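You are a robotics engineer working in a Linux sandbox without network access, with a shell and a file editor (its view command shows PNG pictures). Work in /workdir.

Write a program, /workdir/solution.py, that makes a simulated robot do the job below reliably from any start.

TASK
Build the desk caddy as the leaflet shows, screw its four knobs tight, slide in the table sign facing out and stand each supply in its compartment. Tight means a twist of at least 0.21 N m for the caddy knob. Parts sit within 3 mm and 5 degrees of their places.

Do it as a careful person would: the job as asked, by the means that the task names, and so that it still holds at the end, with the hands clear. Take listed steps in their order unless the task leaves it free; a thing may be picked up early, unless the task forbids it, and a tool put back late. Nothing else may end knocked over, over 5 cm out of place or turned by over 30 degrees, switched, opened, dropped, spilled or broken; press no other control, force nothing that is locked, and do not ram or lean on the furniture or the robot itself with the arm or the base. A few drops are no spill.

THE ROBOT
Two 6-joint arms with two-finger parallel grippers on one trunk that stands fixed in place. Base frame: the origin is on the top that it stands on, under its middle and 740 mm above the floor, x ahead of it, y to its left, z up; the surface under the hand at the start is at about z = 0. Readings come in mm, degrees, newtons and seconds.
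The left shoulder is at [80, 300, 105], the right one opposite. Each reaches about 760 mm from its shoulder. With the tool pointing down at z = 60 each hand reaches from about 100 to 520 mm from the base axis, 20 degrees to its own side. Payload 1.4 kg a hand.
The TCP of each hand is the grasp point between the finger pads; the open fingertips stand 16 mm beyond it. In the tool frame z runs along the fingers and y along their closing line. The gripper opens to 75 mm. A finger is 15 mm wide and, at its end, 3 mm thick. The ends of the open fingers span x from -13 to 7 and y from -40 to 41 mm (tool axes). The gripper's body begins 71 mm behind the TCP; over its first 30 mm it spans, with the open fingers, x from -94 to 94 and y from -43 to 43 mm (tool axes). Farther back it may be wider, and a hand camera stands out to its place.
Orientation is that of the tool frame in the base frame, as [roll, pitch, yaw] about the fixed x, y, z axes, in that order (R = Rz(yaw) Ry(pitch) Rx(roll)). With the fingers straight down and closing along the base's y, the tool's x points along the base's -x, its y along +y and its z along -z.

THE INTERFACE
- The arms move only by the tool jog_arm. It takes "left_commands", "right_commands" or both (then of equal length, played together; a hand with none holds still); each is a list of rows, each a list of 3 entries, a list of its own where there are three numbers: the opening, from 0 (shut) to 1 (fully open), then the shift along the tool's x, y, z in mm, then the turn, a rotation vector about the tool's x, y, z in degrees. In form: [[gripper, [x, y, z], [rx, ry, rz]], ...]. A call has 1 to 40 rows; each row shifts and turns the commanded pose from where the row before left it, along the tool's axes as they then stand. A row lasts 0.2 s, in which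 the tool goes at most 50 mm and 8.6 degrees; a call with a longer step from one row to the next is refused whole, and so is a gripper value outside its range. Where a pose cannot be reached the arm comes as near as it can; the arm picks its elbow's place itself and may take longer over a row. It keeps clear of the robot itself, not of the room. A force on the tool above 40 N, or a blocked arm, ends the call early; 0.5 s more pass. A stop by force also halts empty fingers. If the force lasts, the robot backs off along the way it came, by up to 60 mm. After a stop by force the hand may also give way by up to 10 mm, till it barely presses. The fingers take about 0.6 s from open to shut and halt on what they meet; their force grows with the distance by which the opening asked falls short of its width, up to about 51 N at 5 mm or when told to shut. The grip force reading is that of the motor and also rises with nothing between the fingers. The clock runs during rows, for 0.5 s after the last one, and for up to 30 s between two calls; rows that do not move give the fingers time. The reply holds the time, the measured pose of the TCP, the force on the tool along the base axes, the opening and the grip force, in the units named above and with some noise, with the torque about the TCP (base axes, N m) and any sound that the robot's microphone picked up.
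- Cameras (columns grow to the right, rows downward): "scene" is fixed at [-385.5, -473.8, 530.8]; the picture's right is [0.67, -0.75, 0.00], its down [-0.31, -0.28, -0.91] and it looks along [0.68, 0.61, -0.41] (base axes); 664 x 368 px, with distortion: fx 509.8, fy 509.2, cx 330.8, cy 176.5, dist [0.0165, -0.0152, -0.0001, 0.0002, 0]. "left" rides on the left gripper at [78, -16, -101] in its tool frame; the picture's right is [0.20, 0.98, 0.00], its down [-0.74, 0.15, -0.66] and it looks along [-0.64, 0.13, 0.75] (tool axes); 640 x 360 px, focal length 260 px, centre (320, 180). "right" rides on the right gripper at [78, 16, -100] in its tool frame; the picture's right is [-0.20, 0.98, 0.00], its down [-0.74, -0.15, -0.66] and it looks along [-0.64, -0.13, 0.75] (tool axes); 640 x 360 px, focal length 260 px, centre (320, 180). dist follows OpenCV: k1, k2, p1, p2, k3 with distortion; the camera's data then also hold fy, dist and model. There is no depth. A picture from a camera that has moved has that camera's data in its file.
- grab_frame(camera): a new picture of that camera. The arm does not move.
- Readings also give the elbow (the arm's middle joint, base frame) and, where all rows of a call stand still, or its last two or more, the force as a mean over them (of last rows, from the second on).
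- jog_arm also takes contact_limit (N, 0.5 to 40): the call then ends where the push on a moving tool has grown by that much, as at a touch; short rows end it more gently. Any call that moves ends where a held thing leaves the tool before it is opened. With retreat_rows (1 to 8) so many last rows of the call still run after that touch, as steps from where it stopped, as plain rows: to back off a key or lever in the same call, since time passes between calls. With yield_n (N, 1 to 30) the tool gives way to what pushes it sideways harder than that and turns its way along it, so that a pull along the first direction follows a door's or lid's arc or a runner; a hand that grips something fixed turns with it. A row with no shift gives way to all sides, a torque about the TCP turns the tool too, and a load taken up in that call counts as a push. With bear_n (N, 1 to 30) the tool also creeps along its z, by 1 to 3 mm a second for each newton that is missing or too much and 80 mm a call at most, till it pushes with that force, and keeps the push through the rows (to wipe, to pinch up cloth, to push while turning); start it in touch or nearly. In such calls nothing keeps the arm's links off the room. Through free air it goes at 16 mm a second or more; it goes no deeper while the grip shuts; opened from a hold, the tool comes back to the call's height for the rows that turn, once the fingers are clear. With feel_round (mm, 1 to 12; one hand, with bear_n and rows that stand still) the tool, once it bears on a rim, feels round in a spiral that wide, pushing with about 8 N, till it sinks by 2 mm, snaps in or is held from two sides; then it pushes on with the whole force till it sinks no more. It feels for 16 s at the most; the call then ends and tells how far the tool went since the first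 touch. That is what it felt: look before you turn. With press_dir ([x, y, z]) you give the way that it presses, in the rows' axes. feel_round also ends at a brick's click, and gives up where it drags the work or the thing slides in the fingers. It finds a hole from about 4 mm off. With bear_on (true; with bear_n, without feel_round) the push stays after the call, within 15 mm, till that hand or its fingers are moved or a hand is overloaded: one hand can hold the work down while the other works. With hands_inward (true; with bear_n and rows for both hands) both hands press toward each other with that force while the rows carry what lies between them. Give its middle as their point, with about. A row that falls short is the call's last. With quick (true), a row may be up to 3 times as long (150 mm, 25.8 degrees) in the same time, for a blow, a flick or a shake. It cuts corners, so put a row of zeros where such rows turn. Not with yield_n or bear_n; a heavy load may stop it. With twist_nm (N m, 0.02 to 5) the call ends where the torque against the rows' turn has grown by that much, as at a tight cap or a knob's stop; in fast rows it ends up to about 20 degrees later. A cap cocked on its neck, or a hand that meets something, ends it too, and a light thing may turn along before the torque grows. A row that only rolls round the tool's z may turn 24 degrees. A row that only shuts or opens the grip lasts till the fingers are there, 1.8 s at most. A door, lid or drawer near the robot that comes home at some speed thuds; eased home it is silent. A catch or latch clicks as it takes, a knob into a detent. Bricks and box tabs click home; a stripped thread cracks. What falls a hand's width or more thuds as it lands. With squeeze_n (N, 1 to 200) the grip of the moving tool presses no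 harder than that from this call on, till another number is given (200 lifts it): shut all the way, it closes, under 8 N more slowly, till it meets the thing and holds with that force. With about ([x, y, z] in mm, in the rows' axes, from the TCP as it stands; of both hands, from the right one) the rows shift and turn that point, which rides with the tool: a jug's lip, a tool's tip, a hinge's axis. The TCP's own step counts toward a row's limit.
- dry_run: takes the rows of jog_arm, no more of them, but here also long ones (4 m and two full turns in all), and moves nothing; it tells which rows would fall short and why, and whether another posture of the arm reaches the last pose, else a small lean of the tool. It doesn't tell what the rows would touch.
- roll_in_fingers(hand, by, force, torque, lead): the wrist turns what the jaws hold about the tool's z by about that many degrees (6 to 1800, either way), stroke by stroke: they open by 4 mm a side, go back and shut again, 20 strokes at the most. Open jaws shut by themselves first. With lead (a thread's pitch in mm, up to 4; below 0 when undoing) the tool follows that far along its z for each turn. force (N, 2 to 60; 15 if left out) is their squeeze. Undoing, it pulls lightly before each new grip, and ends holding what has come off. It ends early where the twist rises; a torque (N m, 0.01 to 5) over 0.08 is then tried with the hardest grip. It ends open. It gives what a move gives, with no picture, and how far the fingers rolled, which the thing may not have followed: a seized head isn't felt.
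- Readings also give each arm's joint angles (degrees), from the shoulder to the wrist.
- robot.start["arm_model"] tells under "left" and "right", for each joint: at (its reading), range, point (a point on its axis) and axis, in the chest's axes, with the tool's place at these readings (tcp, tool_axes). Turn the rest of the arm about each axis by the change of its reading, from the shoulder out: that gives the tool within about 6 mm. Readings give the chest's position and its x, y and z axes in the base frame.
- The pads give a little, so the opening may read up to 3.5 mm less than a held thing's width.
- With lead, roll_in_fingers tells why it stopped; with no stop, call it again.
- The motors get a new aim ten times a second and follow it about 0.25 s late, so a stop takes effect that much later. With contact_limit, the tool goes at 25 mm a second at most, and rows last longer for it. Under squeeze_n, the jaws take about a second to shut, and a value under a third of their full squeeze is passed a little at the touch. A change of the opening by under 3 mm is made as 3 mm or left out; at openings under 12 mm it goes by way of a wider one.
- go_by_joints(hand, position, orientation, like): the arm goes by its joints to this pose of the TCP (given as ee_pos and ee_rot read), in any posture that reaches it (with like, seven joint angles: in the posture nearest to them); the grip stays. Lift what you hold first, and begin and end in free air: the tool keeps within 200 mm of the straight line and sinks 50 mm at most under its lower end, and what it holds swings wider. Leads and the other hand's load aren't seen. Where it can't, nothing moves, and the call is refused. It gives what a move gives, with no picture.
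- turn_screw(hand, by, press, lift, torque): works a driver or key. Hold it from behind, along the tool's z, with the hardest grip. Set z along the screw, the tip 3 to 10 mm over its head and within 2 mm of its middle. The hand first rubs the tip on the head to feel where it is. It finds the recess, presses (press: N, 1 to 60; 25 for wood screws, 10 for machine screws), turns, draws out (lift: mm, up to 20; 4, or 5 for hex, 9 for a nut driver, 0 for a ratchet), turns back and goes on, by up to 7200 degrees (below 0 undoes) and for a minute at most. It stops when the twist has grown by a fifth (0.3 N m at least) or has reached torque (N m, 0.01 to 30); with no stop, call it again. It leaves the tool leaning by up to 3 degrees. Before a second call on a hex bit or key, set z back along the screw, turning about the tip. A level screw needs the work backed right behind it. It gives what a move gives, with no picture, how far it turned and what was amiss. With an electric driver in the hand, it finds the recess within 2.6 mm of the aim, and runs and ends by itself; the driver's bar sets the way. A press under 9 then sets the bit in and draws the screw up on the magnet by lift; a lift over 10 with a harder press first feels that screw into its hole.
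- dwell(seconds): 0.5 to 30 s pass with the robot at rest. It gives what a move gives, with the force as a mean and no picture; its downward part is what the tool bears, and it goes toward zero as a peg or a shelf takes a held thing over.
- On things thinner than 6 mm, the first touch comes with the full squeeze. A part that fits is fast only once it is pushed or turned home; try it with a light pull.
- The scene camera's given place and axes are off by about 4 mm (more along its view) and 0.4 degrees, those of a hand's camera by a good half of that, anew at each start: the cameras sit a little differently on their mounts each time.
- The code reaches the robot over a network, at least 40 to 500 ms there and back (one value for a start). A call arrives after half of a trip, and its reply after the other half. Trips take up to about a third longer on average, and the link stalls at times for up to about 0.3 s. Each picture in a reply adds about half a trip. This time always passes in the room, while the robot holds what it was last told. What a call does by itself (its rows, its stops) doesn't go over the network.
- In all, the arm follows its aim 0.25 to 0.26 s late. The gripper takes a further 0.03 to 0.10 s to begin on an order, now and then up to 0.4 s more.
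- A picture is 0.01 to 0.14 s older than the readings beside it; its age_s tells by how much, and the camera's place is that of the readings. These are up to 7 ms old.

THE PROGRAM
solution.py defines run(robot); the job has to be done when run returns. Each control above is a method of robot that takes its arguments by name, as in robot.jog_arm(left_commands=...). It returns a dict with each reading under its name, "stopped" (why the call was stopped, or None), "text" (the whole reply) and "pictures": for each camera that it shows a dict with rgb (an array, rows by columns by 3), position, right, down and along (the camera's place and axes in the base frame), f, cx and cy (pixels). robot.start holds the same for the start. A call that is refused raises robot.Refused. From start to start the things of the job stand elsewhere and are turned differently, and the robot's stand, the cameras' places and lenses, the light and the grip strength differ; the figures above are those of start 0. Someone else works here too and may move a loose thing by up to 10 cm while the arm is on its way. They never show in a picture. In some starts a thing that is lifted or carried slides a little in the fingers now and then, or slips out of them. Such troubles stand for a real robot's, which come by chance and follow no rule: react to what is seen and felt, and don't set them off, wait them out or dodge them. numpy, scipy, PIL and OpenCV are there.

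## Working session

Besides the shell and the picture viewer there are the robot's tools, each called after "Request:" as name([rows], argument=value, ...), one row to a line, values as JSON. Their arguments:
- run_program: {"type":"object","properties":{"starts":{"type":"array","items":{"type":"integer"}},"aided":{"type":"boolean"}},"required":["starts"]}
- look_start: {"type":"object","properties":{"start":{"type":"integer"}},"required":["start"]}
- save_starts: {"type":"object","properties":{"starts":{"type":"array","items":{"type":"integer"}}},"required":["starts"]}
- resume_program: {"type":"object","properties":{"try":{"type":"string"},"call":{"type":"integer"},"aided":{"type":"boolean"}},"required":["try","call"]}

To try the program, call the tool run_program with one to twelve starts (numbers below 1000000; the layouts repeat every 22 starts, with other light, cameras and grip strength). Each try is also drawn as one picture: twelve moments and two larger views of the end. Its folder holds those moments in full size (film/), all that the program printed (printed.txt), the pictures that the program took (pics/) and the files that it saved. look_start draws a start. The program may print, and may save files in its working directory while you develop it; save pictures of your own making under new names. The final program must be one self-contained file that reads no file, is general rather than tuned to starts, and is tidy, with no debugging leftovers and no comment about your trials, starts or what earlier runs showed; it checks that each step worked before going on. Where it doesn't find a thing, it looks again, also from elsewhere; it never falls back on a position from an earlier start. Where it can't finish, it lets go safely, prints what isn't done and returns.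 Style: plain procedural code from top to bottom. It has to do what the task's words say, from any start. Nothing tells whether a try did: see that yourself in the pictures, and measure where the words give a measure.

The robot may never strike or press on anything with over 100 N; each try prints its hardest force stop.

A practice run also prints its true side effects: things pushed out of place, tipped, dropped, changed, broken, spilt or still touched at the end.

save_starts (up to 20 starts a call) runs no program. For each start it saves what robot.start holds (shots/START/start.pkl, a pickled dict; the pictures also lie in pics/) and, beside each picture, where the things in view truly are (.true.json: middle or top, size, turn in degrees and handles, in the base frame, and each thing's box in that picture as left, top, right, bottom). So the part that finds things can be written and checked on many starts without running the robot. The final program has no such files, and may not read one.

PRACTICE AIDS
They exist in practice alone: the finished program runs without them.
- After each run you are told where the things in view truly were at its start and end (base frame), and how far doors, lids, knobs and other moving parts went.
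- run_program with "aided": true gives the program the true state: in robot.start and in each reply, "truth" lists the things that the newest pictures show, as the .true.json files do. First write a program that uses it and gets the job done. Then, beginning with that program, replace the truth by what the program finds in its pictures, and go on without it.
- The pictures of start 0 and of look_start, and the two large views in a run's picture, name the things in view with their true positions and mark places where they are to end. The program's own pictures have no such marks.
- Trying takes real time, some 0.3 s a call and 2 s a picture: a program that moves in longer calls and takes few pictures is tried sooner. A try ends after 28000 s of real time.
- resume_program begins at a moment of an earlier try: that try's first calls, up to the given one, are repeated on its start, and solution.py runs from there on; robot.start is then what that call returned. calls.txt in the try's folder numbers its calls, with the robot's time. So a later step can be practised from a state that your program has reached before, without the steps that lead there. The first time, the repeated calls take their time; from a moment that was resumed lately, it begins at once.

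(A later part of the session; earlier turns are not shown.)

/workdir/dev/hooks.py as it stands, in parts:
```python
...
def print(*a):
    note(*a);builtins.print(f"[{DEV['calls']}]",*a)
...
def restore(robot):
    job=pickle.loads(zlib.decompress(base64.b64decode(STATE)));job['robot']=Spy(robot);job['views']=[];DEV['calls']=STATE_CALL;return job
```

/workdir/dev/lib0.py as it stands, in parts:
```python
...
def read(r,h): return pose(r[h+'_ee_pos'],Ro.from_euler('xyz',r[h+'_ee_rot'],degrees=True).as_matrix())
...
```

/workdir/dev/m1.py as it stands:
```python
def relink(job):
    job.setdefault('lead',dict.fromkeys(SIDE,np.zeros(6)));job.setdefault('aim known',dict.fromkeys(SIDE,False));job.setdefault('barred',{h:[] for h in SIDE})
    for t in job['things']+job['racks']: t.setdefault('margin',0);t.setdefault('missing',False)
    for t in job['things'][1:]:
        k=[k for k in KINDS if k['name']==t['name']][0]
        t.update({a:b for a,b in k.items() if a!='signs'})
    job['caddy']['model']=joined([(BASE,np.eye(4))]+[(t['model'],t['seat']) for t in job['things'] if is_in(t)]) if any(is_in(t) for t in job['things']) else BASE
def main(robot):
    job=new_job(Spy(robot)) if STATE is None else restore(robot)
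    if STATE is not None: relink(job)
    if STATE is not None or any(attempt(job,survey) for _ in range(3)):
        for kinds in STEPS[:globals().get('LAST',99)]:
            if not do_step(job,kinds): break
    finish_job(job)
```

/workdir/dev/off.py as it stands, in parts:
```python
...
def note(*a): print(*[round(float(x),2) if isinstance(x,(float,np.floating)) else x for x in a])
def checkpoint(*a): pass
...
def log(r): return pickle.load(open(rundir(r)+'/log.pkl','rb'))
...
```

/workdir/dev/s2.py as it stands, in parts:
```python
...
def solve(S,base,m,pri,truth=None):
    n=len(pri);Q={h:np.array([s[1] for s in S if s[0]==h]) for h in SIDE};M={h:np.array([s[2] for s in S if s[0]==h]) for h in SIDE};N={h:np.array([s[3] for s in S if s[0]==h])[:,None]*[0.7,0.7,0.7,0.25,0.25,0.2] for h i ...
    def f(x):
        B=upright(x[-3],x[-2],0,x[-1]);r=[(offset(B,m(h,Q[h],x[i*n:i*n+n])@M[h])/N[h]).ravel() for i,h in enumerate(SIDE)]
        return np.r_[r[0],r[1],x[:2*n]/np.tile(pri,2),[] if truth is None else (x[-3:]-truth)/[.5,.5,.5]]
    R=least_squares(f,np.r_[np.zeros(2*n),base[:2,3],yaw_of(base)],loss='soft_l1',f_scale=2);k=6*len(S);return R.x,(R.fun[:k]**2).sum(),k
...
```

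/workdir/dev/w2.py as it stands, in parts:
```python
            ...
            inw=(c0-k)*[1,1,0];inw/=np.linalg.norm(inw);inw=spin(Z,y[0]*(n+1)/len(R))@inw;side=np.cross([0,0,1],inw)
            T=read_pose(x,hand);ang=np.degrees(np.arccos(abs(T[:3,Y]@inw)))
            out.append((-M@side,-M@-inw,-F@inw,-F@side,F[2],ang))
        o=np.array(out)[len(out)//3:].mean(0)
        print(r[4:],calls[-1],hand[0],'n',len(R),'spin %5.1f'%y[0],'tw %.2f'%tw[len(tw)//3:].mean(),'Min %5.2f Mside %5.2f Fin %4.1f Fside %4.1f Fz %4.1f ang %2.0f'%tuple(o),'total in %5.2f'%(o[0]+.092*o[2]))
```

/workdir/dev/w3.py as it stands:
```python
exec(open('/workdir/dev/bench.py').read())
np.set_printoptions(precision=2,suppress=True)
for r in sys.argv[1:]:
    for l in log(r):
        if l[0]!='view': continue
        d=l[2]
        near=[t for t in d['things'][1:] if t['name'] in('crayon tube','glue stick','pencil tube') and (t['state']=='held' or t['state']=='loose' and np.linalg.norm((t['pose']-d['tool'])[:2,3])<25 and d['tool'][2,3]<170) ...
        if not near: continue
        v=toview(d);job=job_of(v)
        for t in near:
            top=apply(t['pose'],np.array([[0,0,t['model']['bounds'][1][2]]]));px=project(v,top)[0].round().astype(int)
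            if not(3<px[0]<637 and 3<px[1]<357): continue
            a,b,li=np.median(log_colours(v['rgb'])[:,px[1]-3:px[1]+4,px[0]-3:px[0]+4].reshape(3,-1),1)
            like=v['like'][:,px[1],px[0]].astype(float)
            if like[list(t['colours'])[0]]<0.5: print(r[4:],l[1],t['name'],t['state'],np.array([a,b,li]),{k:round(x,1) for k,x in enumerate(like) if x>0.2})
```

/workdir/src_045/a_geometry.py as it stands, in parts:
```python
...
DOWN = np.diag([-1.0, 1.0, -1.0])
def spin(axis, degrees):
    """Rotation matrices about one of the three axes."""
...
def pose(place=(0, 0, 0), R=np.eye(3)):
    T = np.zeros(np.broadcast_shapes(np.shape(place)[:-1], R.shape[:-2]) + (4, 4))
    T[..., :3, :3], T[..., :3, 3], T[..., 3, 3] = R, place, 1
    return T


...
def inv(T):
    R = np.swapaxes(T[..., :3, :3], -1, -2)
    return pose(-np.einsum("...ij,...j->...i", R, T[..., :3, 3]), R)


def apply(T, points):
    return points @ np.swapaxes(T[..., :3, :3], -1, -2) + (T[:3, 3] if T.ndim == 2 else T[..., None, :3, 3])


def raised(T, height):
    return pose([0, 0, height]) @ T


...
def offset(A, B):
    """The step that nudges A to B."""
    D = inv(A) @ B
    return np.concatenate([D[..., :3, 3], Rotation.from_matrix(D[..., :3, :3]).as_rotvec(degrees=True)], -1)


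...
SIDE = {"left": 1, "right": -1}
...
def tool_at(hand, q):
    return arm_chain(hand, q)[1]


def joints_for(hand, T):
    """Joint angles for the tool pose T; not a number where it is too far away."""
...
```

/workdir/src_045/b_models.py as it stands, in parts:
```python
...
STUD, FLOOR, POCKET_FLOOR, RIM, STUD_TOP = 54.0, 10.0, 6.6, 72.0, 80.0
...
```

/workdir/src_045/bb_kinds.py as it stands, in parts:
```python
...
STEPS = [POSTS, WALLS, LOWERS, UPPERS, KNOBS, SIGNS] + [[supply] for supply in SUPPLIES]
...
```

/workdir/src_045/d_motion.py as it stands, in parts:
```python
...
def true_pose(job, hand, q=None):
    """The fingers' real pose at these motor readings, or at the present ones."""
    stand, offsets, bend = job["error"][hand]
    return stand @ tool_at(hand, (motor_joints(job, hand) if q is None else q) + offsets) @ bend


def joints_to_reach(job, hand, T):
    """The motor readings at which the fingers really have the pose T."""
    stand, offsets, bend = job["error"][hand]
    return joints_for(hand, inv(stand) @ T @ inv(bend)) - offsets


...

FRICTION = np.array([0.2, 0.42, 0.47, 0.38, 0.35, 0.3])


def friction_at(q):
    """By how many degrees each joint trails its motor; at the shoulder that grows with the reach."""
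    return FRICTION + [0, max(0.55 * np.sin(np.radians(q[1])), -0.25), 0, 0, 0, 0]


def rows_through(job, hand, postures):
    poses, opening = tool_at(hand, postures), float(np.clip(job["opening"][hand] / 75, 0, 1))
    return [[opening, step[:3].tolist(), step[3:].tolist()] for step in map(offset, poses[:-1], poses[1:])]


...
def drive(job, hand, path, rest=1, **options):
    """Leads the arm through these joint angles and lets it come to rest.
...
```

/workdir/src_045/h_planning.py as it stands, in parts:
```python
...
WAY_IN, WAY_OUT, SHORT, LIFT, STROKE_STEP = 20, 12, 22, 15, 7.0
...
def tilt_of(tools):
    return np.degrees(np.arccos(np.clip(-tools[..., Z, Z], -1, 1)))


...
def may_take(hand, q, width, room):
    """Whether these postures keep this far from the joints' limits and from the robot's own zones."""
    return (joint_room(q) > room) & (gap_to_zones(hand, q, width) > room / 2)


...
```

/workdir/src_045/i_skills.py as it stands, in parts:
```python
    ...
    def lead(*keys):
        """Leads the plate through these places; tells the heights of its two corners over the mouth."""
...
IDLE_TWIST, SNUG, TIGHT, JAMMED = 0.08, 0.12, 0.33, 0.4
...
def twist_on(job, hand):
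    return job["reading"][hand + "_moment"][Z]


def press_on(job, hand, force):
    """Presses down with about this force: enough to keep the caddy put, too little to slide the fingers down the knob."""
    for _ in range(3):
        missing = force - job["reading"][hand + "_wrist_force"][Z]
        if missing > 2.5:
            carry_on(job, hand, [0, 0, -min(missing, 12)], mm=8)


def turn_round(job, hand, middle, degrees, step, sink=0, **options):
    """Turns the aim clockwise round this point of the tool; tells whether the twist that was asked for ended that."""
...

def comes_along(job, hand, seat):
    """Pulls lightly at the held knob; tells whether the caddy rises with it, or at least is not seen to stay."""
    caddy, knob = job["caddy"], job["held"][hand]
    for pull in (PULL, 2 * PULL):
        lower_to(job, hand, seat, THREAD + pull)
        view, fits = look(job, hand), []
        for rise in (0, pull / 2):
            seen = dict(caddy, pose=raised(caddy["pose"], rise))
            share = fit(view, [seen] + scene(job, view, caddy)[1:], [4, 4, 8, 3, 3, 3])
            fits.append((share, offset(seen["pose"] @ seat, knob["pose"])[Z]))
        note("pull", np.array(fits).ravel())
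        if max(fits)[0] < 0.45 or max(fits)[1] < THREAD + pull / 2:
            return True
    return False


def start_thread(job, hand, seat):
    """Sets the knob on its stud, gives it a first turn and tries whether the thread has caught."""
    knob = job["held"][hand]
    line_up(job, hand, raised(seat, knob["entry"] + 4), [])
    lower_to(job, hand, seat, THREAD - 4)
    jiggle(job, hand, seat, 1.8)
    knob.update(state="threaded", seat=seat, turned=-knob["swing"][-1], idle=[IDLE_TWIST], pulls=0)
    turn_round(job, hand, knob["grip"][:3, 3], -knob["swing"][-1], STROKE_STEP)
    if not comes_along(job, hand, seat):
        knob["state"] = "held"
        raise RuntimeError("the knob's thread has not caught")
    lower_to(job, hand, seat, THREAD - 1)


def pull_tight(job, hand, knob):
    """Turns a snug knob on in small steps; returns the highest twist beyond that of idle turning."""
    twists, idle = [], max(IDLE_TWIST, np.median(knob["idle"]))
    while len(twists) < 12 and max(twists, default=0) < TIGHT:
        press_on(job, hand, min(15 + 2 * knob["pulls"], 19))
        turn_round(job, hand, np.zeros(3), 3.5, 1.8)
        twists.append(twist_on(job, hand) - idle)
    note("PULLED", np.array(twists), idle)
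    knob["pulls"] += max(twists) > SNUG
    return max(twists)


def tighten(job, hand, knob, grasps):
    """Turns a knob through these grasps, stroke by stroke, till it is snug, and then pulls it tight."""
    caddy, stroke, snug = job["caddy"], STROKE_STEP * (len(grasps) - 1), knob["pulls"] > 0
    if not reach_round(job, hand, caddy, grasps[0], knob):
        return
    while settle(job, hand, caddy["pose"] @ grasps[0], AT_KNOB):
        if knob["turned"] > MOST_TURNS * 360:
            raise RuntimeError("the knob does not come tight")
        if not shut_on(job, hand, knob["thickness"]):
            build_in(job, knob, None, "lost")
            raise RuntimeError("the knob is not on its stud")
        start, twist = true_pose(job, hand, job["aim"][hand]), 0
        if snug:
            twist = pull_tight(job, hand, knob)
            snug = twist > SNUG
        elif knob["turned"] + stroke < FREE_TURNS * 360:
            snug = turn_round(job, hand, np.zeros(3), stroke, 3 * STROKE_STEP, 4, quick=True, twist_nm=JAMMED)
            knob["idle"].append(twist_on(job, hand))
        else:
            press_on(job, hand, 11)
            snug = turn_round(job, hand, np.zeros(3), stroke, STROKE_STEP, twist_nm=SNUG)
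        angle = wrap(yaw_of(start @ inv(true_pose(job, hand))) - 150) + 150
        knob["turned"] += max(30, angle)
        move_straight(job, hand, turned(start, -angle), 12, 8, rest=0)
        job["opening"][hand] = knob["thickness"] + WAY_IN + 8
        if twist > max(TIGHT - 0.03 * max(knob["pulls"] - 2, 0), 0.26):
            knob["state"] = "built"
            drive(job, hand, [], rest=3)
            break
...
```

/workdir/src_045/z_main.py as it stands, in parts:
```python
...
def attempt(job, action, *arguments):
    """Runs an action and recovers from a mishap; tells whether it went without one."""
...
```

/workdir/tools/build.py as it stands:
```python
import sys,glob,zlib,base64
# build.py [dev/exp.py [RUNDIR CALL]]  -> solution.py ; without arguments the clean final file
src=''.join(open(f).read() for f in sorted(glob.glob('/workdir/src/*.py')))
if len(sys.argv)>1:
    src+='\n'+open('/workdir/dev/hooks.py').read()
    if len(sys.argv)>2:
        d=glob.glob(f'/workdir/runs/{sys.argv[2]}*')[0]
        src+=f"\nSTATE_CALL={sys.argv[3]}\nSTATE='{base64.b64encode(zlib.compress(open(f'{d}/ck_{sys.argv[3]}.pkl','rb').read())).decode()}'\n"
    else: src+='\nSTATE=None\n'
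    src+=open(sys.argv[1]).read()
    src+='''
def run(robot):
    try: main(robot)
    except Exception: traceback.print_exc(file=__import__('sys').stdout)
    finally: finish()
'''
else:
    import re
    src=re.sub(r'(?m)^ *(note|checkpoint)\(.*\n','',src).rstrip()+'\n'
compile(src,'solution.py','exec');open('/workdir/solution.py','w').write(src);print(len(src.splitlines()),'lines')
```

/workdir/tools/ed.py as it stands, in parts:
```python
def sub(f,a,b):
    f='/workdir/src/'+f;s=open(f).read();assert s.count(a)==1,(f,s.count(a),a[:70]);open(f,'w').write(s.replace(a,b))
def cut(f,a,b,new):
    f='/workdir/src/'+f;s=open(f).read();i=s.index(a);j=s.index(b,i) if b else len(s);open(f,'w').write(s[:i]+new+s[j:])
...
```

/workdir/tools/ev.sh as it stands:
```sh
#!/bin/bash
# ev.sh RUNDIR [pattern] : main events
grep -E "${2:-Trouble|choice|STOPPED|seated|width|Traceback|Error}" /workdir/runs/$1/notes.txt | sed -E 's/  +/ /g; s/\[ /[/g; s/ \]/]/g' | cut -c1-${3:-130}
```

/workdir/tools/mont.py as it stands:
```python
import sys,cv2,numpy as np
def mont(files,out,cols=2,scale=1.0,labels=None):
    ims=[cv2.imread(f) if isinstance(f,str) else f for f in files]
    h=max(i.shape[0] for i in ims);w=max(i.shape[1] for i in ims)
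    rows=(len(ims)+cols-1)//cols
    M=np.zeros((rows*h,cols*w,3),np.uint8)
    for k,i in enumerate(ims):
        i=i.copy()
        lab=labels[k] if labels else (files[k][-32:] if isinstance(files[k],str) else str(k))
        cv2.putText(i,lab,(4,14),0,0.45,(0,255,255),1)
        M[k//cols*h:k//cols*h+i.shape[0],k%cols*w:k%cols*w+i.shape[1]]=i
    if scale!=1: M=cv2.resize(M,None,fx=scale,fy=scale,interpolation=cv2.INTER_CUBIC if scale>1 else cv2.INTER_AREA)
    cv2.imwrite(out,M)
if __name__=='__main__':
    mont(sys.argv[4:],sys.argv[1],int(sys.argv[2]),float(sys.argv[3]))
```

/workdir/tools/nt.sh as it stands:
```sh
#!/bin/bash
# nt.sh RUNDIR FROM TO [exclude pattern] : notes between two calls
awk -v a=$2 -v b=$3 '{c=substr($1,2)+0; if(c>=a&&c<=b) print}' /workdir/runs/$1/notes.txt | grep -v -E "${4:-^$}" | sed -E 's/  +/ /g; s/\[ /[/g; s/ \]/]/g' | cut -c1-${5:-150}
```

```bash
cd /workdir; cat > dev/x2.py <<'E'
exec(open('/workdir/dev/off.py').read())
def jac(hand,q):
    T=tool_at(hand,q);D=offset(T,tool_at(hand,q+0.01*np.eye(6)))/0.01
    return np.c_[D[:,:3]@T[:3,:3].T/1000,np.radians(D[:,3:]@T[:3,:3].T)]*180/np.pi   # rows: joints; m/rad, rad/rad
K0=np.radians([80,80,80,10,10,10])
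for r in sys.argv[1:]:
    L=log(r);C={l[1]:l for l in L if l[0]=='call'};lead={h:np.zeros(6) for h in SIDE};rows=[]
    for l in L:
        if l[0]=='call' and l[2]=='go_by_joints': lead[l[3]['hand']]=np.zeros(6)
        if l[0]!='drive': continue
        _,c,h,a,path,q0,q1,o,res=l
        for q in path:
            lead[h]=np.clip(lead[h]+10*(q-a),-friction_at(q),friction_at(q));a=q
        if res: lead[h]=np.zeros(6);continue
        x=C[c][4];w=np.r_[x[h+'_wrist_force'],x[h+'_moment']]
        if w[2]>9 and 23<x[h+'_gripper_width']<29 and tilt_of(tool_at(h,q1))<9: rows.append((a-q1,lead[h].copy(),jac(h,q1),w,c))
    E,Ld,J,W=[np.array([x[k] for x in rows]) for k in range(4)]
    def pred(p): return -np.linalg.solve(J,(p[:6]*(E+p[6]*Ld))[...,None])[...,0]
    sc=np.array([3,3,2,.1,.1,.05])
    f=least_squares(lambda p:np.r_[((pred(p)-W)/sc).ravel(),(p[:6]/K0-1)],np.r_[K0,.5],loss='cauchy')
    print(r,len(E),'K',np.degrees(f.x[:6]).round(1),f.x[6].round(2),'res',(pred(f.x)-W).std(0),'mean',(pred(f.x)-W).mean(0))
    P=pred(np.r_[K0,0]);print('   nominal res',(P-W).std(0),(P-W).mean(0))
    if r==sys.argv[-1]:
        for n in range(0,min(len(E),60),2): print(rows[n][4],P[n],W[n])
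E
python3 dev/x2.py 045_start340 045_start331 045_start339 045_start344 045_start351 045_start347
```

```text
045_start340 44 K [12.7  3.7  2.6  8.8  3.8  6.2] 1.64 res [2.2  2.44 2.22 0.16 0.11 0.07] mean [  1.45  -1.29 -11.64   0.05   0.01  -0.  ]
   nominal res [2.21 3.53 2.51 0.97 0.5  0.2 ] [ 0.42  0.5  -0.9  -0.1   0.02  0.07]
045_start331 57 K [46.9 62.9 49.3 17.4 15.2  6.5] -0.34 res [2.3  2.17 2.71 0.35 0.42 0.09] mean [-0.04 -1.29 -3.28 -0.    0.12 -0.  ]
   nominal res [2.51 3.02 2.73 0.51 0.59 0.14] [ 0.93 -0.19 -0.03  0.13  0.22  0.05]
045_start339 166 K [69.5 54.9 52.9 19.7  4.9  5.7] -0.22 res [1.56 2.2  2.05 0.44 0.33 0.12] mean [ 0.32  0.27 -2.3  -0.13  0.17  0.03]
   nominal res [1.65 2.61 2.12 0.64 0.41 0.13] [ 0.29  0.08 -0.16  0.28  0.05  0.12]
045_start344 128 K [55.8 58.3 49.5 19.6  8.9  4. ] 0.25 res [1.67 1.73 1.69 0.4  0.4  0.09] mean [ 0.03  0.06 -1.83 -0.16  0.11  0.  ]
   nominal res [1.96 2.25 2.28 0.53 0.48 0.14] [ 1.08  1.82  1.04 -0.13  0.13  0.04]
045_start351 55 K [8.  2.8 1.2 9.6 2.7 6. ] 1.61 res [1.91 2.57 2.27 0.12 0.11 0.06] mean [ -0.95  -2.28 -11.49   0.    -0.01   0.  ]
   nominal res [2.3  2.68 2.15 0.82 0.69 0.23] [-0.48 -1.27 -0.74  0.18 -0.17  0.13]
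045_start347 123 K [56.8 56.5 39.9 20.4  7.4  6.2] 0.08 res [2.23 1.55 2.17 0.32 0.58 0.12] mean [-0.26 -0.71 -3.41 -0.07  0.2   0.01]
   nominal res [3.12 1.91 2.63 0.44 0.82 0.19] [ 1.87  0.8   0.06 -0.01  0.28 -0.  ]
798 [ 2.16  5.21  9.89 -1.31  1.19 -0.29] [ 3.6   5.9  11.   -0.33  0.52 -0.08]
814 [ 0.63  0.11  9.93 -0.2   0.65  0.34] [-0.7  -0.9   9.8  -0.32  0.6   0.26]
816 [ 0.04  0.25 12.4  -0.26  0.64  0.41] [-1.4  -3.2  11.5  -0.34  0.68  0.28]
818 [ 1.11  2.7  15.25 -0.84  1.03  0.31] [-2.2  -3.   12.9  -0.43  0.52  0.33]
820 [ 0.96  3.98 17.19 -1.14  1.09  0.26] [ 0.4   3.6  19.4  -0.48  0.73  0.34]
968 [ 3.47  2.91  6.55 -0.77  1.25 -0.21] [ 2.4   3.    9.2  -0.21  0.57 -0.04]
985 [-2.39 -1.82  6.02  0.38 -0.06  0.19] [ 0.1   0.2  10.9  -0.39  0.54 -0.05]
988 [-1.6   1.05 14.09 -0.41  0.69  0.05] [-0.1   3.1  18.7  -0.45  0.65  0.  ]
990 [-3.94 -2.77 11.52  0.4  -0.2   0.54] [-4.   -1.6  13.3  -0.46  0.58  0.12]
992 [-1.27  0.64 15.55 -0.39  0.69  0.21] [-1.5   2.2  19.   -0.46  0.76  0.16]
994 [-4.6  -2.66 12.77  0.33 -0.42  0.55] [-3.3  -3.   14.4  -0.43  0.71  0.18]
996 [-4.07 -2.79 12.72  0.32 -0.43  0.53] [-2.7  -2.2  14.6  -0.35  0.61  0.19]
998 [-0.05 -0.64 14.42 -0.22  0.48  0.28] [-1.7  -1.   13.9  -0.32  0.6   0.24]
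1000 [-2.93 -2.3  12.98  0.11 -0.33  0.67] [-3.1  -2.2  13.5  -0.34  0.51  0.37]
1038 [ 3.84  5.37 13.14 -1.43  1.91 -0.38] [ 1.    2.9  14.5  -0.33  0.53 -0.01]
1041 [-4.4  -2.99 11.93  0.39 -0.21  0.44] [-2.8  -2.7  13.9  -0.49  0.69  0.17]
1043 [-2.28 -0.88 15.02 -0.17  0.48  0.38] [-2.9  -4.2  13.8  -0.41  0.58  0.33]
1045 [-1.08  0.21 17.5  -0.46  0.92  0.35] [-4.3  -3.5  15.3  -0.48  0.61  0.37]
1047 [ 1.13  3.42 18.79 -1.16  1.46  0.04] [-3.7  -2.3  14.3  -0.5   0.73  0.31]
1049 [-1.    0.35 18.42 -0.51  0.87  0.38] [-4.7  -1.4  15.4  -0.57  0.54  0.38]
1051 [-1.79 -1.1  17.32 -0.19  0.49  0.36] [-2.2  -1.7  16.5  -0.54  0.71  0.23]
1053 [ 0.88  0.6  18.44 -0.63  1.09  0.34] [-2.6  -2.1  16.3  -0.45  0.71  0.42]
1090 [ 0.42  1.17  6.29 -0.32  0.59 -0.15] [ 1.9   2.   11.   -0.05  0.32 -0.05]
1092 [-0.69  0.51 13.12 -0.27  0.87 -0.17] [-0.4   0.4  15.3  -0.1   0.37 -0.07]
1094 [-5.37 -2.1  14.8   0.25 -0.09  0.25] [-2.7  -1.2  16.5  -0.22  0.41  0.15]
1096 [-5.62 -2.33 17.84  0.19  0.05  0.46] [-3.3   1.1  22.6  -0.26  0.56  0.35]
1098 [-2.23  1.02 19.54 -0.61  0.85  0.34] [-4.9  -2.6  16.   -0.26  0.41  0.39]
1100 [-3.64  0.09 20.32 -0.39  0.56  0.35] [-5.1  -3.4  18.   -0.22  0.51  0.4 ]
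1102 [-0.92  2.94 21.53 -1.01  1.16  0.11] [-5.4  -1.3  18.1  -0.26  0.45  0.38]
1104 [ 1.39  4.32 19.3  -1.27  1.42 -0.02] [-1.8   2.7  17.5  -0.54  0.28  0.31]
```

```bash
cd /workdir; sed -e 's/ang=np.degrees(np.arccos(abs(T\[:3,Y\]@inw)))/ang=np.degrees(np.arctan2(-T[:3,X]@side,-T[:3,X]@inw))/; s/o=np.array(out)\[len(out)\/\/3:\].mean(0)/o=np.array(out)[len(out)\/\/3:].mean(0);o[-1]=out[len(out)\/\/2][-1]/; s/ang %2.0f/ang %4.0f/' dev/w2.py > dev/w3.py; python3 dev/w3.py 044 045 | awk '{a=$(NF-3); if(a<0)a=-a; print a, $0}' | sort -n | cut -d' ' -f2-
```

```text
start339 1202 l n 12 spin -26.5 tw 0.35 Min -0.10 Mside  0.70 Fin -1.9 Fside -3.2 Fz 16.0 ang    2 total in -0.27
start311 1706 l n 12 spin -16.1 tw 0.33 Min  0.03 Mside  0.40 Fin -1.0 Fside -1.9 Fz 13.5 ang   -4 total in -0.06
start325 1180 r n 6 spin  -0.6 tw 0.36 Min -0.07 Mside  0.38 Fin -0.2 Fside -4.6 Fz  7.4 ang    4 total in -0.09
start347 1478 r n 4 spin  -0.7 tw 0.39 Min -0.11 Mside  0.59 Fin -0.7 Fside -4.7 Fz 12.3 ang   10 total in -0.18
start313 1155 r n 12 spin -31.6 tw 0.37 Min -0.24 Mside  0.56 Fin  1.2 Fside -4.2 Fz 11.4 ang   12 total in -0.13
start351 744 l n 12 spin -14.8 tw 0.35 Min  0.13 Mside  0.33 Fin -2.7 Fside -3.0 Fz 13.2 ang  -22 total in -0.11
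start327 946 l n 3 spin  -2.4 tw 0.41 Min  0.30 Mside  0.19 Fin -0.7 Fside -2.7 Fz  8.0 ang  -23 total in  0.23
start340 817 r n 10 spin -12.3 tw 0.36 Min  0.25 Mside  0.43 Fin -3.9 Fside -1.9 Fz 14.6 ang  -26 total in -0.11
start328 666 r n 9 spin -10.1 tw 0.36 Min  0.22 Mside  0.33 Fin -3.5 Fside -2.6 Fz 12.7 ang  -29 total in -0.10
start344 915 r n 12 spin -15.2 tw 0.30 Min -0.30 Mside  0.36 Fin  0.5 Fside -4.0 Fz 14.8 ang   30 total in -0.26
start336 633 l n 2 spin  -1.6 tw 0.36 Min -0.16 Mside  0.48 Fin  0.9 Fside -1.1 Fz 10.6 ang   31 total in -0.08
start326 1526 l n 12 spin -26.0 tw 0.30 Min -0.29 Mside  0.34 Fin  1.3 Fside -2.0 Fz 13.3 ang   33 total in -0.16
start331 1122 r n 12 spin -28.8 tw 0.35 Min -0.15 Mside  0.26 Fin  0.5 Fside -1.8 Fz 13.4 ang   37 total in -0.10
start326 703 l n 5 spin  -3.3 tw 0.37 Min  0.36 Mside  0.27 Fin -3.1 Fside -2.2 Fz  9.4 ang  -38 total in  0.07
start336 964 l n 5 spin  -2.5 tw 0.41 Min  0.43 Mside  0.18 Fin -3.9 Fside -2.9 Fz 12.2 ang  -41 total in  0.07
start313 957 r n 12 spin -33.6 tw 0.24 Min -0.59 Mside  0.24 Fin  2.0 Fside -1.9 Fz 12.0 ang   43 total in -0.40
start326 1549 l n 7 spin  -9.5 tw 0.36 Min -0.41 Mside  0.27 Fin  1.5 Fside -1.8 Fz 13.9 ang   47 total in -0.27
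start331 766 r n 6 spin  -3.6 tw 0.36 Min  0.22 Mside  0.20 Fin -4.5 Fside -0.1 Fz 14.4 ang  -48 total in -0.19
start339 1011 l n 12 spin -27.5 tw 0.30 Min -0.48 Mside  0.22 Fin  1.7 Fside -2.2 Fz 14.3 ang   48 total in -0.32
start347 1311 r n 12 spin -29.1 tw 0.23 Min -0.61 Mside  0.24 Fin  2.7 Fside -0.8 Fz 13.5 ang   56 total in -0.36
start311 718 l n 10 spin  -7.0 tw 0.35 Min  0.42 Mside  0.16 Fin -4.4 Fside  0.0 Fz 11.7 ang  -60 total in  0.02
start344 774 r n 10 spin  -2.0 tw 0.31 Min  0.48 Mside  0.31 Fin -4.4 Fside -0.5 Fz 13.6 ang  -60 total in  0.08
start327 1389 l n 3 spin  -1.5 tw 0.38 Min  0.07 Mside -0.02 Fin  2.2 Fside -2.5 Fz  8.1 ang   63 total in  0.27
start351 1023 l n 8 spin  -0.7 tw 0.34 Min  0.43 Mside  0.16 Fin -5.1 Fside  0.3 Fz 13.9 ang  -63 total in -0.04
start325 838 r n 12 spin -32.1 tw 0.19 Min -0.63 Mside  0.08 Fin  3.0 Fside -0.3 Fz 11.7 ang   64 total in -0.35
start347 1000 r n 12 spin -32.0 tw 0.24 Min -0.69 Mside  0.16 Fin  3.1 Fside -0.5 Fz 14.4 ang   64 total in -0.41
start344 946 r n 12 spin -26.7 tw 0.29 Min -0.66 Mside  0.10 Fin  2.9 Fside -2.5 Fz 16.1 ang   67 total in -0.40
start347 1343 r n 12 spin  -9.0 tw 0.33 Min -0.75 Mside  0.00 Fin  3.1 Fside -1.3 Fz 16.0 ang   72 total in -0.47
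start331 1144 r n 5 spin  -4.5 tw 0.36 Min -0.27 Mside  0.10 Fin  2.4 Fside -3.8 Fz 16.1 ang   73 total in -0.06
start339 1333 l n 4 spin  -2.6 tw 0.39 Min  0.52 Mside  0.11 Fin -4.9 Fside -0.8 Fz 11.5 ang  -73 total in  0.07
start328 1191 r n 6 spin  -7.2 tw 0.30 Min -0.18 Mside -0.03 Fin  3.5 Fside -3.6 Fz 11.3 ang   74 total in  0.14
start325 1053 r n 5 spin   0.3 tw 0.38 Min -0.03 Mside  0.05 Fin -0.2 Fside -0.1 Fz  8.9 ang  -75 total in -0.05
start340 1084 r n 7 spin  -9.6 tw 0.38 Min -0.27 Mside  0.12 Fin  2.6 Fside -2.4 Fz 13.2 ang   75 total in -0.03
start327 1053 l n 5 spin  -2.4 tw 0.36 Min  0.27 Mside -0.09 Fin -3.7 Fside  0.5 Fz  9.6 ang  -82 total in -0.07
start328 1010 r n 5 spin  -1.0 tw 0.36 Min  0.26 Mside -0.08 Fin -4.4 Fside  0.5 Fz  8.2 ang  -87 total in -0.15
start344 972 r n 9 spin  -2.9 tw 0.30 Min -0.66 Mside  0.01 Fin  3.6 Fside -3.4 Fz 17.3 ang   87 total in -0.33
start313 987 r n 12 spin -24.0 tw 0.22 Min -0.75 Mside -0.20 Fin  4.2 Fside -0.5 Fz 13.6 ang   90 total in -0.37
start344 1279 r n 6 spin  -0.7 tw 0.36 Min  0.58 Mside -0.01 Fin -4.9 Fside  1.9 Fz 12.7 ang  -90 total in  0.13
start313 805 l n 7 spin  -2.2 tw 0.32 Min -0.49 Mside -0.10 Fin  4.2 Fside -0.8 Fz 10.2 ang   92 total in -0.11
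start339 1042 l n 11 spin -18.9 tw 0.33 Min -0.60 Mside -0.16 Fin  3.8 Fside -1.7 Fz 16.4 ang   95 total in -0.24
start326 822 l n 5 spin  -1.6 tw 0.34 Min  0.44 Mside -0.19 Fin -3.8 Fside  2.1 Fz 10.0 ang  -99 total in  0.09
start340 704 r n 5 spin  -3.2 tw 0.36 Min -0.05 Mside -0.14 Fin  1.1 Fside  0.6 Fz 13.4 ang  100 total in  0.05
start347 821 r n 5 spin  -1.3 tw 0.35 Min -0.70 Mside -0.27 Fin  2.9 Fside  1.9 Fz 12.8 ang  100 total in -0.43
start331 865 r n 4 spin  -1.2 tw 0.40 Min  0.28 Mside -0.19 Fin -3.8 Fside  2.2 Fz 13.0 ang -103 total in -0.06
start311 821 l n 4 spin  -2.1 tw 0.42 Min  0.48 Mside -0.32 Fin -2.8 Fside  1.7 Fz  8.9 ang -108 total in  0.23
start325 865 r n 7 spin -13.5 tw 0.29 Min -0.67 Mside -0.08 Fin  3.8 Fside  1.2 Fz 11.2 ang  111 total in -0.32
start347 1054 r n 12 spin -32.7 tw 0.33 Min -0.73 Mside -0.35 Fin  3.8 Fside  0.9 Fz 15.9 ang  111 total in -0.38
start313 1009 r n 4 spin  -1.4 tw 0.32 Min -0.64 Mside -0.33 Fin  4.6 Fside  0.6 Fz 12.2 ang  113 total in -0.21
start313 668 r n 6 spin  -0.9 tw 0.41 Min -0.41 Mside -0.40 Fin  3.8 Fside  0.9 Fz 10.5 ang  117 total in -0.06
start351 887 l n 7 spin  -2.3 tw 0.33 Min -0.29 Mside -0.08 Fin  5.2 Fside -0.7 Fz 13.2 ang  118 total in  0.19
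start336 847 l n 9 spin  -0.2 tw 0.36 Min  0.39 Mside -0.29 Fin -2.7 Fside  4.4 Fz 13.5 ang -119 total in  0.14
start325 662 r n 4 spin  -0.1 tw 0.36 Min -0.36 Mside -0.34 Fin  1.6 Fside  3.2 Fz  6.0 ang  135 total in -0.21
start311 1190 l n 6 spin  -0.5 tw 0.34 Min -0.23 Mside -0.22 Fin  4.2 Fside  1.1 Fz 12.1 ang  137 total in  0.15
start311 1745 l n 10 spin  -7.0 tw 0.34 Min -0.24 Mside -0.31 Fin  3.3 Fside  1.9 Fz 14.1 ang  140 total in  0.06
start340 932 l n 4 spin   0.2 tw 0.40 Min -0.22 Mside -0.14 Fin  4.7 Fside  2.7 Fz 12.4 ang  146 total in  0.21
start347 1108 r n 12 spin -31.4 tw 0.39 Min -0.28 Mside -0.49 Fin  3.5 Fside  3.1 Fz 17.6 ang  147 total in  0.04
start336 733 l n 4 spin  -1.8 tw 0.38 Min -0.36 Mside -0.25 Fin  2.7 Fside  3.1 Fz 13.8 ang  153 total in -0.12
start328 899 r n 5 spin  -1.6 tw 0.36 Min -0.02 Mside -0.33 Fin -0.9 Fside  4.0 Fz  8.9 ang -157 total in -0.10
start344 1139 r n 9 spin  -0.8 tw 0.34 Min  0.16 Mside -0.61 Fin  1.1 Fside  4.6 Fz 14.8 ang -163 total in  0.26
start327 846 l n 5 spin  -1.6 tw 0.37 Min -0.04 Mside -0.31 Fin  0.1 Fside  3.5 Fz 10.2 ang -164 total in -0.02
start326 1084 l n 2 spin   0.4 tw 0.34 Min -0.09 Mside -0.20 Fin -0.6 Fside  3.4 Fz  9.1 ang -165 total in -0.15
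start351 624 l n 6 spin  -0.5 tw 0.38 Min -0.00 Mside -0.56 Fin  1.1 Fside  3.3 Fz 13.9 ang -166 total in  0.10
start331 972 r n 8 spin  -0.9 tw 0.35 Min -0.11 Mside -0.21 Fin  3.4 Fside  3.4 Fz 15.4 ang  171 total in  0.20
start339 891 l n 8 spin  -0.8 tw 0.34 Min -0.13 Mside -0.51 Fin  2.8 Fside  3.4 Fz 13.9 ang  174 total in  0.13
```

```bash
cd /workdir; cat tools/ed.py; cat > /tmp/e.py <<'E'
exec(open('/workdir/tools/ed.py').read())
sub(D,'''FRICTION = np.array([0.2, 0.42, 0.47, 0.38, 0.35, 0.3])
''','''FRICTION = np.array([0.2, 0.42, 0.47, 0.38, 0.35, 0.3])
DEGREES_PER_NM = np.array([0.72, 0.72, 0.72, 5.7, 5.7, 5.7])
''')
sub(D,'''def rows_through(''','''def pressing(hand, q, beside, force):
    """The aims with which the hand, held fast in these postures, presses down with this force at a point beside the fingers."""
    tools = tool_at(hand, q)[:, None]
    nudged = tool_at(hand, q[:, None] + np.degrees(0.001) * np.eye(6)) @ inv(tools) @ pose(tools[..., :3, 3] + beside)
    levers = (tools - nudged)[..., Z, 3]
    return q + force * levers * DEGREES_PER_NM


def rows_through(''')
cut(S,'def press_on(','def comes_along(','''def turn_round(job, hand, start, angles, force=0, middle=np.zeros(3), **options):
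    """Turns the aim from start through these clockwise angles round a point of the tool; tells whether a twist ended that.

    The hand presses down nearer to the caddy's middle than the knob is, which keeps the caddy from turning along.
    """
    axis, inward = pose(apply(start, middle)), 0.4 * (job["caddy"]["pose"] - start)[:3, 3] * [1, 1, 0]
    path = pressing(hand, joints_to_reach(job, hand, axis @ pose(R=spin(Z, -angles)) @ inv(axis) @ start), inward, force)
    grown = drive(job, hand, path[np.minimum.accumulate(may_take(hand, path, job["reading"][hand + "_gripper_width"], 2))], **options)
    note("turn", angles[-1], grown, twist_on(job, hand), job["reading"][hand + "_wrist_force"], job["reading"][hand + "_gripper_width"], (inv(job["caddy"]["pose"]) @ true_pose(job, hand))[Z, 3] - RIM - 0.6, job["reading"][hand + "_moment"][:2], np.cross(inward, [0, 0, force / 1000])[:2], offset(start, true_pose(job, hand)))
    return grown


def angles_up_to(degrees, step):
    return np.linspace(0, degrees, int(degrees / step + 1.99))


''')
sub(S,'''    turn_round(job, hand, knob["grip"][:3, 3], -knob["swing"][-1], STROKE_STEP)
''','''    turn_round(job, hand, true_pose(job, hand, job["aim"][hand]), angles_up_to(knob["turned"], STROKE_STEP)[1:], middle=knob["grip"][:3, 3])
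''')
cut(S,'def pull_tight(','def tighten(','''def pull_tight(job, hand, knob, start):
    """Turns a snug knob on in small steps; returns the highest twist beyond that of idle turning."""
    twists, idle = [], max(IDLE_TWIST, np.median(knob["idle"]))
    checkpoint(job, "pull")
    while len(twists) < 12 and max(twists, default=0) < TIGHT:
        turn_round(job, hand, start, 3.5 * (len(twists) + np.array([0, 0.5, 1])), min(15 + knob["pulls"], 18))
        twists.append(twist_on(job, hand) - idle)
    note("PULLED", np.array(twists), idle)
    knob["pulls"] += max(twists) > SNUG
    return max(twists)


''')
sub(S,'twist = pull_tight(job, hand, knob)','twist = pull_tight(job, hand, knob, start)')
sub(S,'''turn_round(job, hand, np.zeros(3), stroke, 3 * STROKE_STEP, 4, quick=True, twist_nm=JAMMED)''','''turn_round(job, hand, start, angles_up_to(stroke, 3 * STROKE_STEP), 4, quick=True, twist_nm=JAMMED)''')
sub(S,'''            press_on(job, hand, 11)
            snug = turn_round(job, hand, np.zeros(3), stroke, STROKE_STEP, twist_nm=SNUG)''','''            turn_round(job, hand, start, np.zeros(1), 11)
            snug = turn_round(job, hand, start, angles_up_to(stroke, STROKE_STEP)[1:], 11, twist_nm=SNUG)''')
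E
python3 /tmp/e.py; cat > /tmp/t.py <<'E'
exec(open('/workdir/dev/off.py').read())
for h in SIDE:
  for yaw in (0,100,-100):
    T=pose([330,SIDE[h]*150,80],spin(Z,yaw)@DOWN);q=joints_for(h,T)[None]
    for b in ([0,0,0],[30,0,0],[-30,0,0],[0,30,0]): print(h,yaw,b,q[0].round(),pressing(h,q,np.array(b),15)[0]-q[0],(tool_at(h,pressing(h,q,np.array(b),15))[0]-T)[:3,3], joints_for(h,raised(T,-14))-q[0])
  break
E
python3 /tmp/t.py; bash tools/ev.sh 045_start347 "CHECKPOINT|PULLED" 100 | awk '{c=substr($1,2)+0; if(c>700&&c<1500) print}'
```

```text
def sub(f,a,b):
    f='/workdir/src/'+f;s=open(f).read();assert s.count(a)==1,(f,s.count(a),a[:70]);open(f,'w').write(s.replace(a,b))
def cut(f,a,b,new):
    f='/workdir/src/'+f;s=open(f).read();i=s.index(a);j=s.index(b,i) if b else len(s);open(f,'w').write(s[:i]+new+s[j:])
A,B,K,C,D,L,F,G,P,S,M='a_geometry.py b_models.py bb_kinds.py c_vision.py d_motion.py e_looking.py f_survey.py g_finding.py h_planning.py i_skills.py z_main.py'.split()
left 0 [0, 0, 0] [26. 17. 95. 68. 90. 26.] [ 0.    3.11  2.26 -3.4   1.61  0.  ] [  2.71   3.91 -26.82] [ 0.    0.53  2.53 -3.06  0.    0.  ]
left 0 [30, 0, 0] [26. 17. 95. 68. 90. 26.] [ 0.    3.41  2.56 -1.09  0.51  0.  ] [ -8.94   5.91 -26.75] [ 0.    0.53  2.53 -3.06  0.    0.  ]
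left 0 [-30, 0, 0] [26. 17. 95. 68. 90. 26.] [ 0.    2.82  1.97 -5.72  2.72  0.  ] [ 14.48   1.85 -26.21] [ 0.    0.53  2.53 -3.06  0.    0.  ]
left 0 [0, 30, 0] [26. 17. 95. 68. 90. 26.] [ 0.    2.97  2.13 -4.51 -0.7   0.  ] [  4.77  -4.53 -25.78] [ 0.    0.53  2.53 -3.06  0.    0.  ]
left 100 [0, 0, 0] [ 22.   3. 111.  65.  90. 122.] [0.   3.1  2.93 1.99 3.18 0.  ] [-20.76  18.46 -29.64] [ 0.    0.67  2.54 -3.21  0.    0.  ]
left 100 [30, 0, 0] [ 22.   3. 111.  65.  90. 122.] [0.   3.4  3.23 4.37 2.21 0.  ] [-32.87  20.33 -30.96] [ 0.    0.67  2.54 -3.21  0.    0.  ]
left 100 [-30, 0, 0] [ 22.   3. 111.  65.  90. 122.] [ 0.    2.8   2.62 -0.39  4.14  0.  ] [ -8.6   16.58 -27.62] [ 0.    0.67  2.54 -3.21  0.    0.  ]
left 100 [0, 30, 0] [ 22.   3. 111.  65.  90. 122.] [0.   2.97 2.8  1.02 0.8  0.  ] [-18.71  10.12 -27.42] [ 0.    0.67  2.54 -3.21  0.    0.  ]
left -100 [0, 0, 0] [ 36.  13. 101.  67.  90. -64.] [ 0.    3.09  2.47 -1.68 -3.38  0.  ] [-12.16  -3.3  -27.53] [ 0.    0.59  2.51 -3.1   0.    0.  ]
left -100 [30, 0, 0] [ 36.  13. 101.  67.  90. -64.] [ 0.    3.35  2.73  0.38 -4.9   0.  ] [-23.15  -0.76 -28.92] [ 0.    0.59  2.51 -3.1   0.    0.  ]
left -100 [-30, 0, 0] [ 36.  13. 101.  67.  90. -64.] [ 0.    2.83  2.21 -3.75 -1.86  0.  ] [ -1.18  -5.84 -25.52] [ 0.    0.59  2.51 -3.1   0.    0.  ]
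left -100 [0, 30, 0] [ 36.  13. 101.  67.  90. -64.] [ 0.    2.9   2.28 -3.2  -5.44  0.  ] [ -9.67 -12.69 -27.67] [ 0.    0.59  2.51 -3.1   0.    0.  ]
[715 1217s] CHECKPOINT over the seat knob
[732 1247s] CHECKPOINT before knob
[821 1423s] PULLED [0.18 0.2 0.25 0.28 0.36] 0.08
[825 1428s] CHECKPOINT before knob
[842 1480s] CHECKPOINT before knob
[858 1506s] CHECKPOINT over the seat knob
[873 1532s] CHECKPOINT before knob
[1000 1780s] PULLED [0.04 -0.04 0.02 0.09 0.06 0.08 0.09 0.09 0.12 0.14 0.27 0.27] 0.1
[1005 1787s] CHECKPOINT before knob
[1054 1863s] PULLED [0.16 0.07 0.23 0.27 0.3 0.21 0.28 0.19 0.13 0.16 0.32 0.22] 0.1
[1059 1870s] CHECKPOINT before knob
[1108 1948s] PULLED [0.19 0.25 0.3 0.29 0.3 0.28 0.28 0.28 0.21 0.3 0.27 0.36] 0.1
[1112 1953s] CHECKPOINT before knob
[1149 2021s] CHECKPOINT before knob
[1164 2044s] CHECKPOINT over the seat knob
[1181 2074s] CHECKPOINT before knob
[1311 2328s] PULLED [0.04 0.15 0.08 0.16 0.1 0.09 0.11 0.13 0.13 0.13 0.14 0.17] 0.1
[1316 2337s] CHECKPOINT before knob
[1343 2378s] PULLED [-0.03 0.12 0.01 0.26 0.24 0.15 0.07 0.19 0.21 0.28 0.31 0.37] 0.1
[1347 2383s] CHECKPOINT before knob
[1364 2407s] CHECKPOINT over the seat knob
[1377 2429s] CHECKPOINT before knob
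[1451 2576s] PULLED [-0.02 -0.01 0.01 -0.04 -0.03 0.01 -0.04 -0.04 0.01 0. 0.01 -0.04] 0.08
[1478 2633s] PULLED [0.19 0.25 0.3 0.37] 0.08
[1482 2638s] CHECKPOINT before table sign
```

```bash
cd /workdir; python3 - <<'E'
s=open('dev/m1.py').read()
open('dev/m3.py','w').write(s[:s.index('def main')]+'''def main(robot):
    job=restore(robot);relink(job)
    for _ in range(globals().get('COUNT',1)):
        kinds=next(k for k in STEPS if any(t['name']==k[0]['name'] and t['state']!='built' for t in job['things']) )
        attempt(job,advance,[t for t in job['things'] if t['name'] in [k['name'] for k in kinds] and t['state']!='built'])
''')
E
python3 tools/build.py dev/m3.py 045_start347 1005
```

```text
2391 lines
```

Request:
resume_program(try="045_start347", call=1005)

```text
start 347: the program ran to its end; ended at 1857 s after 48 calls; force stops 0; side effects: none; picture: runs/046_start347/film.png
truly, at the start (base frame, mm): caddy base middle [357.0, 44.0, 40.0], turned -99.0 degrees; corner post middle [110.0, 55.0, 33.0], turned 89.0 degrees; corner post middle [143.0, 250.0, 33.0], turned 146.0 degrees; corner post middle [83.0, 419.0, 33.0], turned 155.0 degrees; red caddy wall middle [203.0, 205.0, 36.0], turned -90.0 degrees; yellow caddy wall middle [294.0, 205.0, 36.0], turned -90.0 degrees; green caddy wall middle [338.0, 205.0, 36.0], turned -90.0 degrees; blue caddy wall middle [250.0, 205.0, 36.0], turned -90.0 degrees; lower divider middle [255.0, -155.0, 35.0], turned -90.0 degrees; upper divider middle [295.0, -155.0, 35.0], turned -90.0 degrees; table sign middle [190.0, -155.0, 30.0], turned -90.0 degrees; crayon tube middle [139.0, -239.0, 51.0], turned -98.0 degrees; glue stick middle [212.0, -308.0, 55.0], turned -47.0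 degrees; glue bottle middle [350.0, -332.0, 65.0], turned -142.0 degrees; pencil tube middle [396.0, -131.0, 56.0], turned 48.0 degrees; caddy knob middle [236.0, -67.0, 7.0], turned 28.0 degrees
truly, at the end (base frame, mm): caddy base middle [402.0, -121.0, 43.0], turned 136.0 degrees; corner post middle [401.0, -45.0, 43.0], turned -134.0 degrees; corner post middle [403.0, -198.0, 43.0], turned 46.0 degrees; corner post middle [326.0, -123.0, 45.0], turned -44.0 degrees; corner post middle [478.0, -120.0, 41.0], turned 136.0 degrees; red caddy wall middle [440.0, -82.0, 43.0], turned 136.0 degrees; yellow caddy wall middle [364.0, -85.0, 45.0], turned -134.0 degrees; green caddy wall middle [365.0, -159.0, 45.0], turned -44.0 degrees; blue caddy wall middle [440.0, -157.0, 43.0], turned 46.0 degrees; lower divider middle [402.0, -121.0, 43.0], turned 136.0 degrees; upper divider middle [402.0, -122.0, 43.0], turned 46.0 degrees; table sign middle [190.0, -155.0, 30.0], turned -90.0 degrees; crayon tube middle [139.0, -239.0, 51.0], turned -98.0 degrees; glue stick middle [212.0, -308.0, 55.0], turned -47.0 degrees; glue bottle middle [350.0, -332.0, 65.0], turned -142.0 degrees; pencil tube middle [367.0, -210.0, 56.0], turned 42.0 degrees
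```

```bash
cd /workdir; bash tools/nt.sh 046_start347 1005 1060 "settle|lag|locate" 200
```

```text
[1028 1820s] likely pencil tube 0.73 [218. -82.] 0.0
[1028 1820s] likely pencil tube 0.66 [398. -166.] 0.0
[1028 1820s] likely pencil tube 0.53 [350. -376.] 0.0
[1028 1820s] likely pencil tube 0.32 [452. -160.] 0.0
[1028 1820s] likely pencil tube 0.3 [482. -232.] 0.0
[1028 1820s] likely pencil tube 0.28 [488. -172.] 0.0
[1028 1820s] confirm pencil tube [218. -82.] []
[1028 1820s] confirm pencil tube [402. -163.45] [0.76 0.8 0.63]
[1028 1820s] confirm pencil tube [350. -376.] []
[1028 1820s] confirm pencil tube [401.78 -163.48] [0. 0.55]
[1028 1820s] confirm pencil tube [482. -232.] [0 0 0]
[1028 1820s] confirm pencil tube [488. -172.] []
[1028 1820s] found pencil tube 0.73 [402. -163.45 0.] 0.0 [0.]
[1028 1820s] choice tighten right knob 33
[1032 1826s] reach miss [-0.41 1.35 -16.11 0.06 0.1 0.33]
[1034 1829s] reach miss [0.21 0.14 0.26 -0.43 0.01 0.02]
[1036 1832s] width 26.4 27.6
[1036 1832s] CHECKPOINT pull
[1037 1834s] turn 3.5 False 0.2 [0.7, -1.0, 13.1] 26.4 17.04 [-0.18, 0.31] [0.27 -0.39] [-3.27 2.28 3.6 -1.23 -0.98 1.76]
[1038 1836s] turn 7.0 False 0.41 [-0.4, -2.9, 13.4] 26.4 16.92 [0.05, -0.09] [0.27 -0.39] [-2.81 2.54 3.71 -1.34 -0.94 4.77]
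[1039 1837s] turn 10.5 False 0.21 [0.2, -0.3, 14.9] 26.4 16.76 [-0.14, 0.32] [0.27 -0.39] [-2.7 2.78 3.88 -1.16 -0.84 8.76]
[1040 1838s] turn 14.0 False 0.37 [-1.9, -3.9, 13.2] 26.6 16.81 [0.08, -0.21] [0.27 -0.39] [-1.87 3.24 3.82 -1.46 -0.72 11.77]
[1041 1840s] turn 17.5 False 0.4 [-0.8, -1.7, 14.2] 26.6 16.92 [0.0, -0.03] [0.27 -0.39] [-1.48 3.96 3.7 -1.26 -0.66 14.96]
[1042 1841s] turn 21.0 False 0.3 [0.4, -0.3, 16.2] 26.6 16.9 [-0.14, 0.21] [0.27 -0.39] [-1.27 4.2 3.72 -1.15 -0.55 18.95]
[1043 1843s] turn 24.5 False 0.4 [0.1, -0.6, 15.6] 26.6 16.73 [0.05, -0.02] [0.27 -0.39] [-0.58 4.6 3.89 -1.25 -0.4 22.45]
[1044 1844s] turn 28.0 False 0.38 [-1.8, -3.5, 13.1] 26.6 16.65 [0.08, -0.12] [0.27 -0.39] [-0.31 5.06 3.97 -1.39 -0.04 26.14]
[1045 1846s] turn 31.5 False 0.32 [0.4, -2.5, 14.1] 26.6 16.85 [0.04, 0.03] [0.27 -0.39] [0.01 5.81 3.77 -1.42 0.21 29.64]
[1046 1847s] turn 35.0 False 0.34 [-1.5, -2.2, 14.1] 26.6 16.9 [0.02, -0.07] [0.27 -0.39] [0.28 6.12 3.71 -1.65 0.4 32.84]
[1047 1848s] turn 38.5 False 0.16 [-0.5, -1.9, 14.1] 26.6 16.92 [-0.04, 0.34] [0.27 -0.39] [0.84 6.89 3.69 -1.56 0.6 36.93]
[1048 1850s] turn 42.0 False 0.32 [-1.8, -2.9, 12.2] 26.6 16.81 [0.05, -0.04] [0.27 -0.39] [1.05 7.45 3.79 -1.6 0.84 40.23]
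[1048 1850s] PULLED [0.1 0.31 0.11 0.27 0.3 0.2 0.3 0.28 0.22 0.24 0.06 0.22] 0.1
[1053 1856s] real time 2099.52
```

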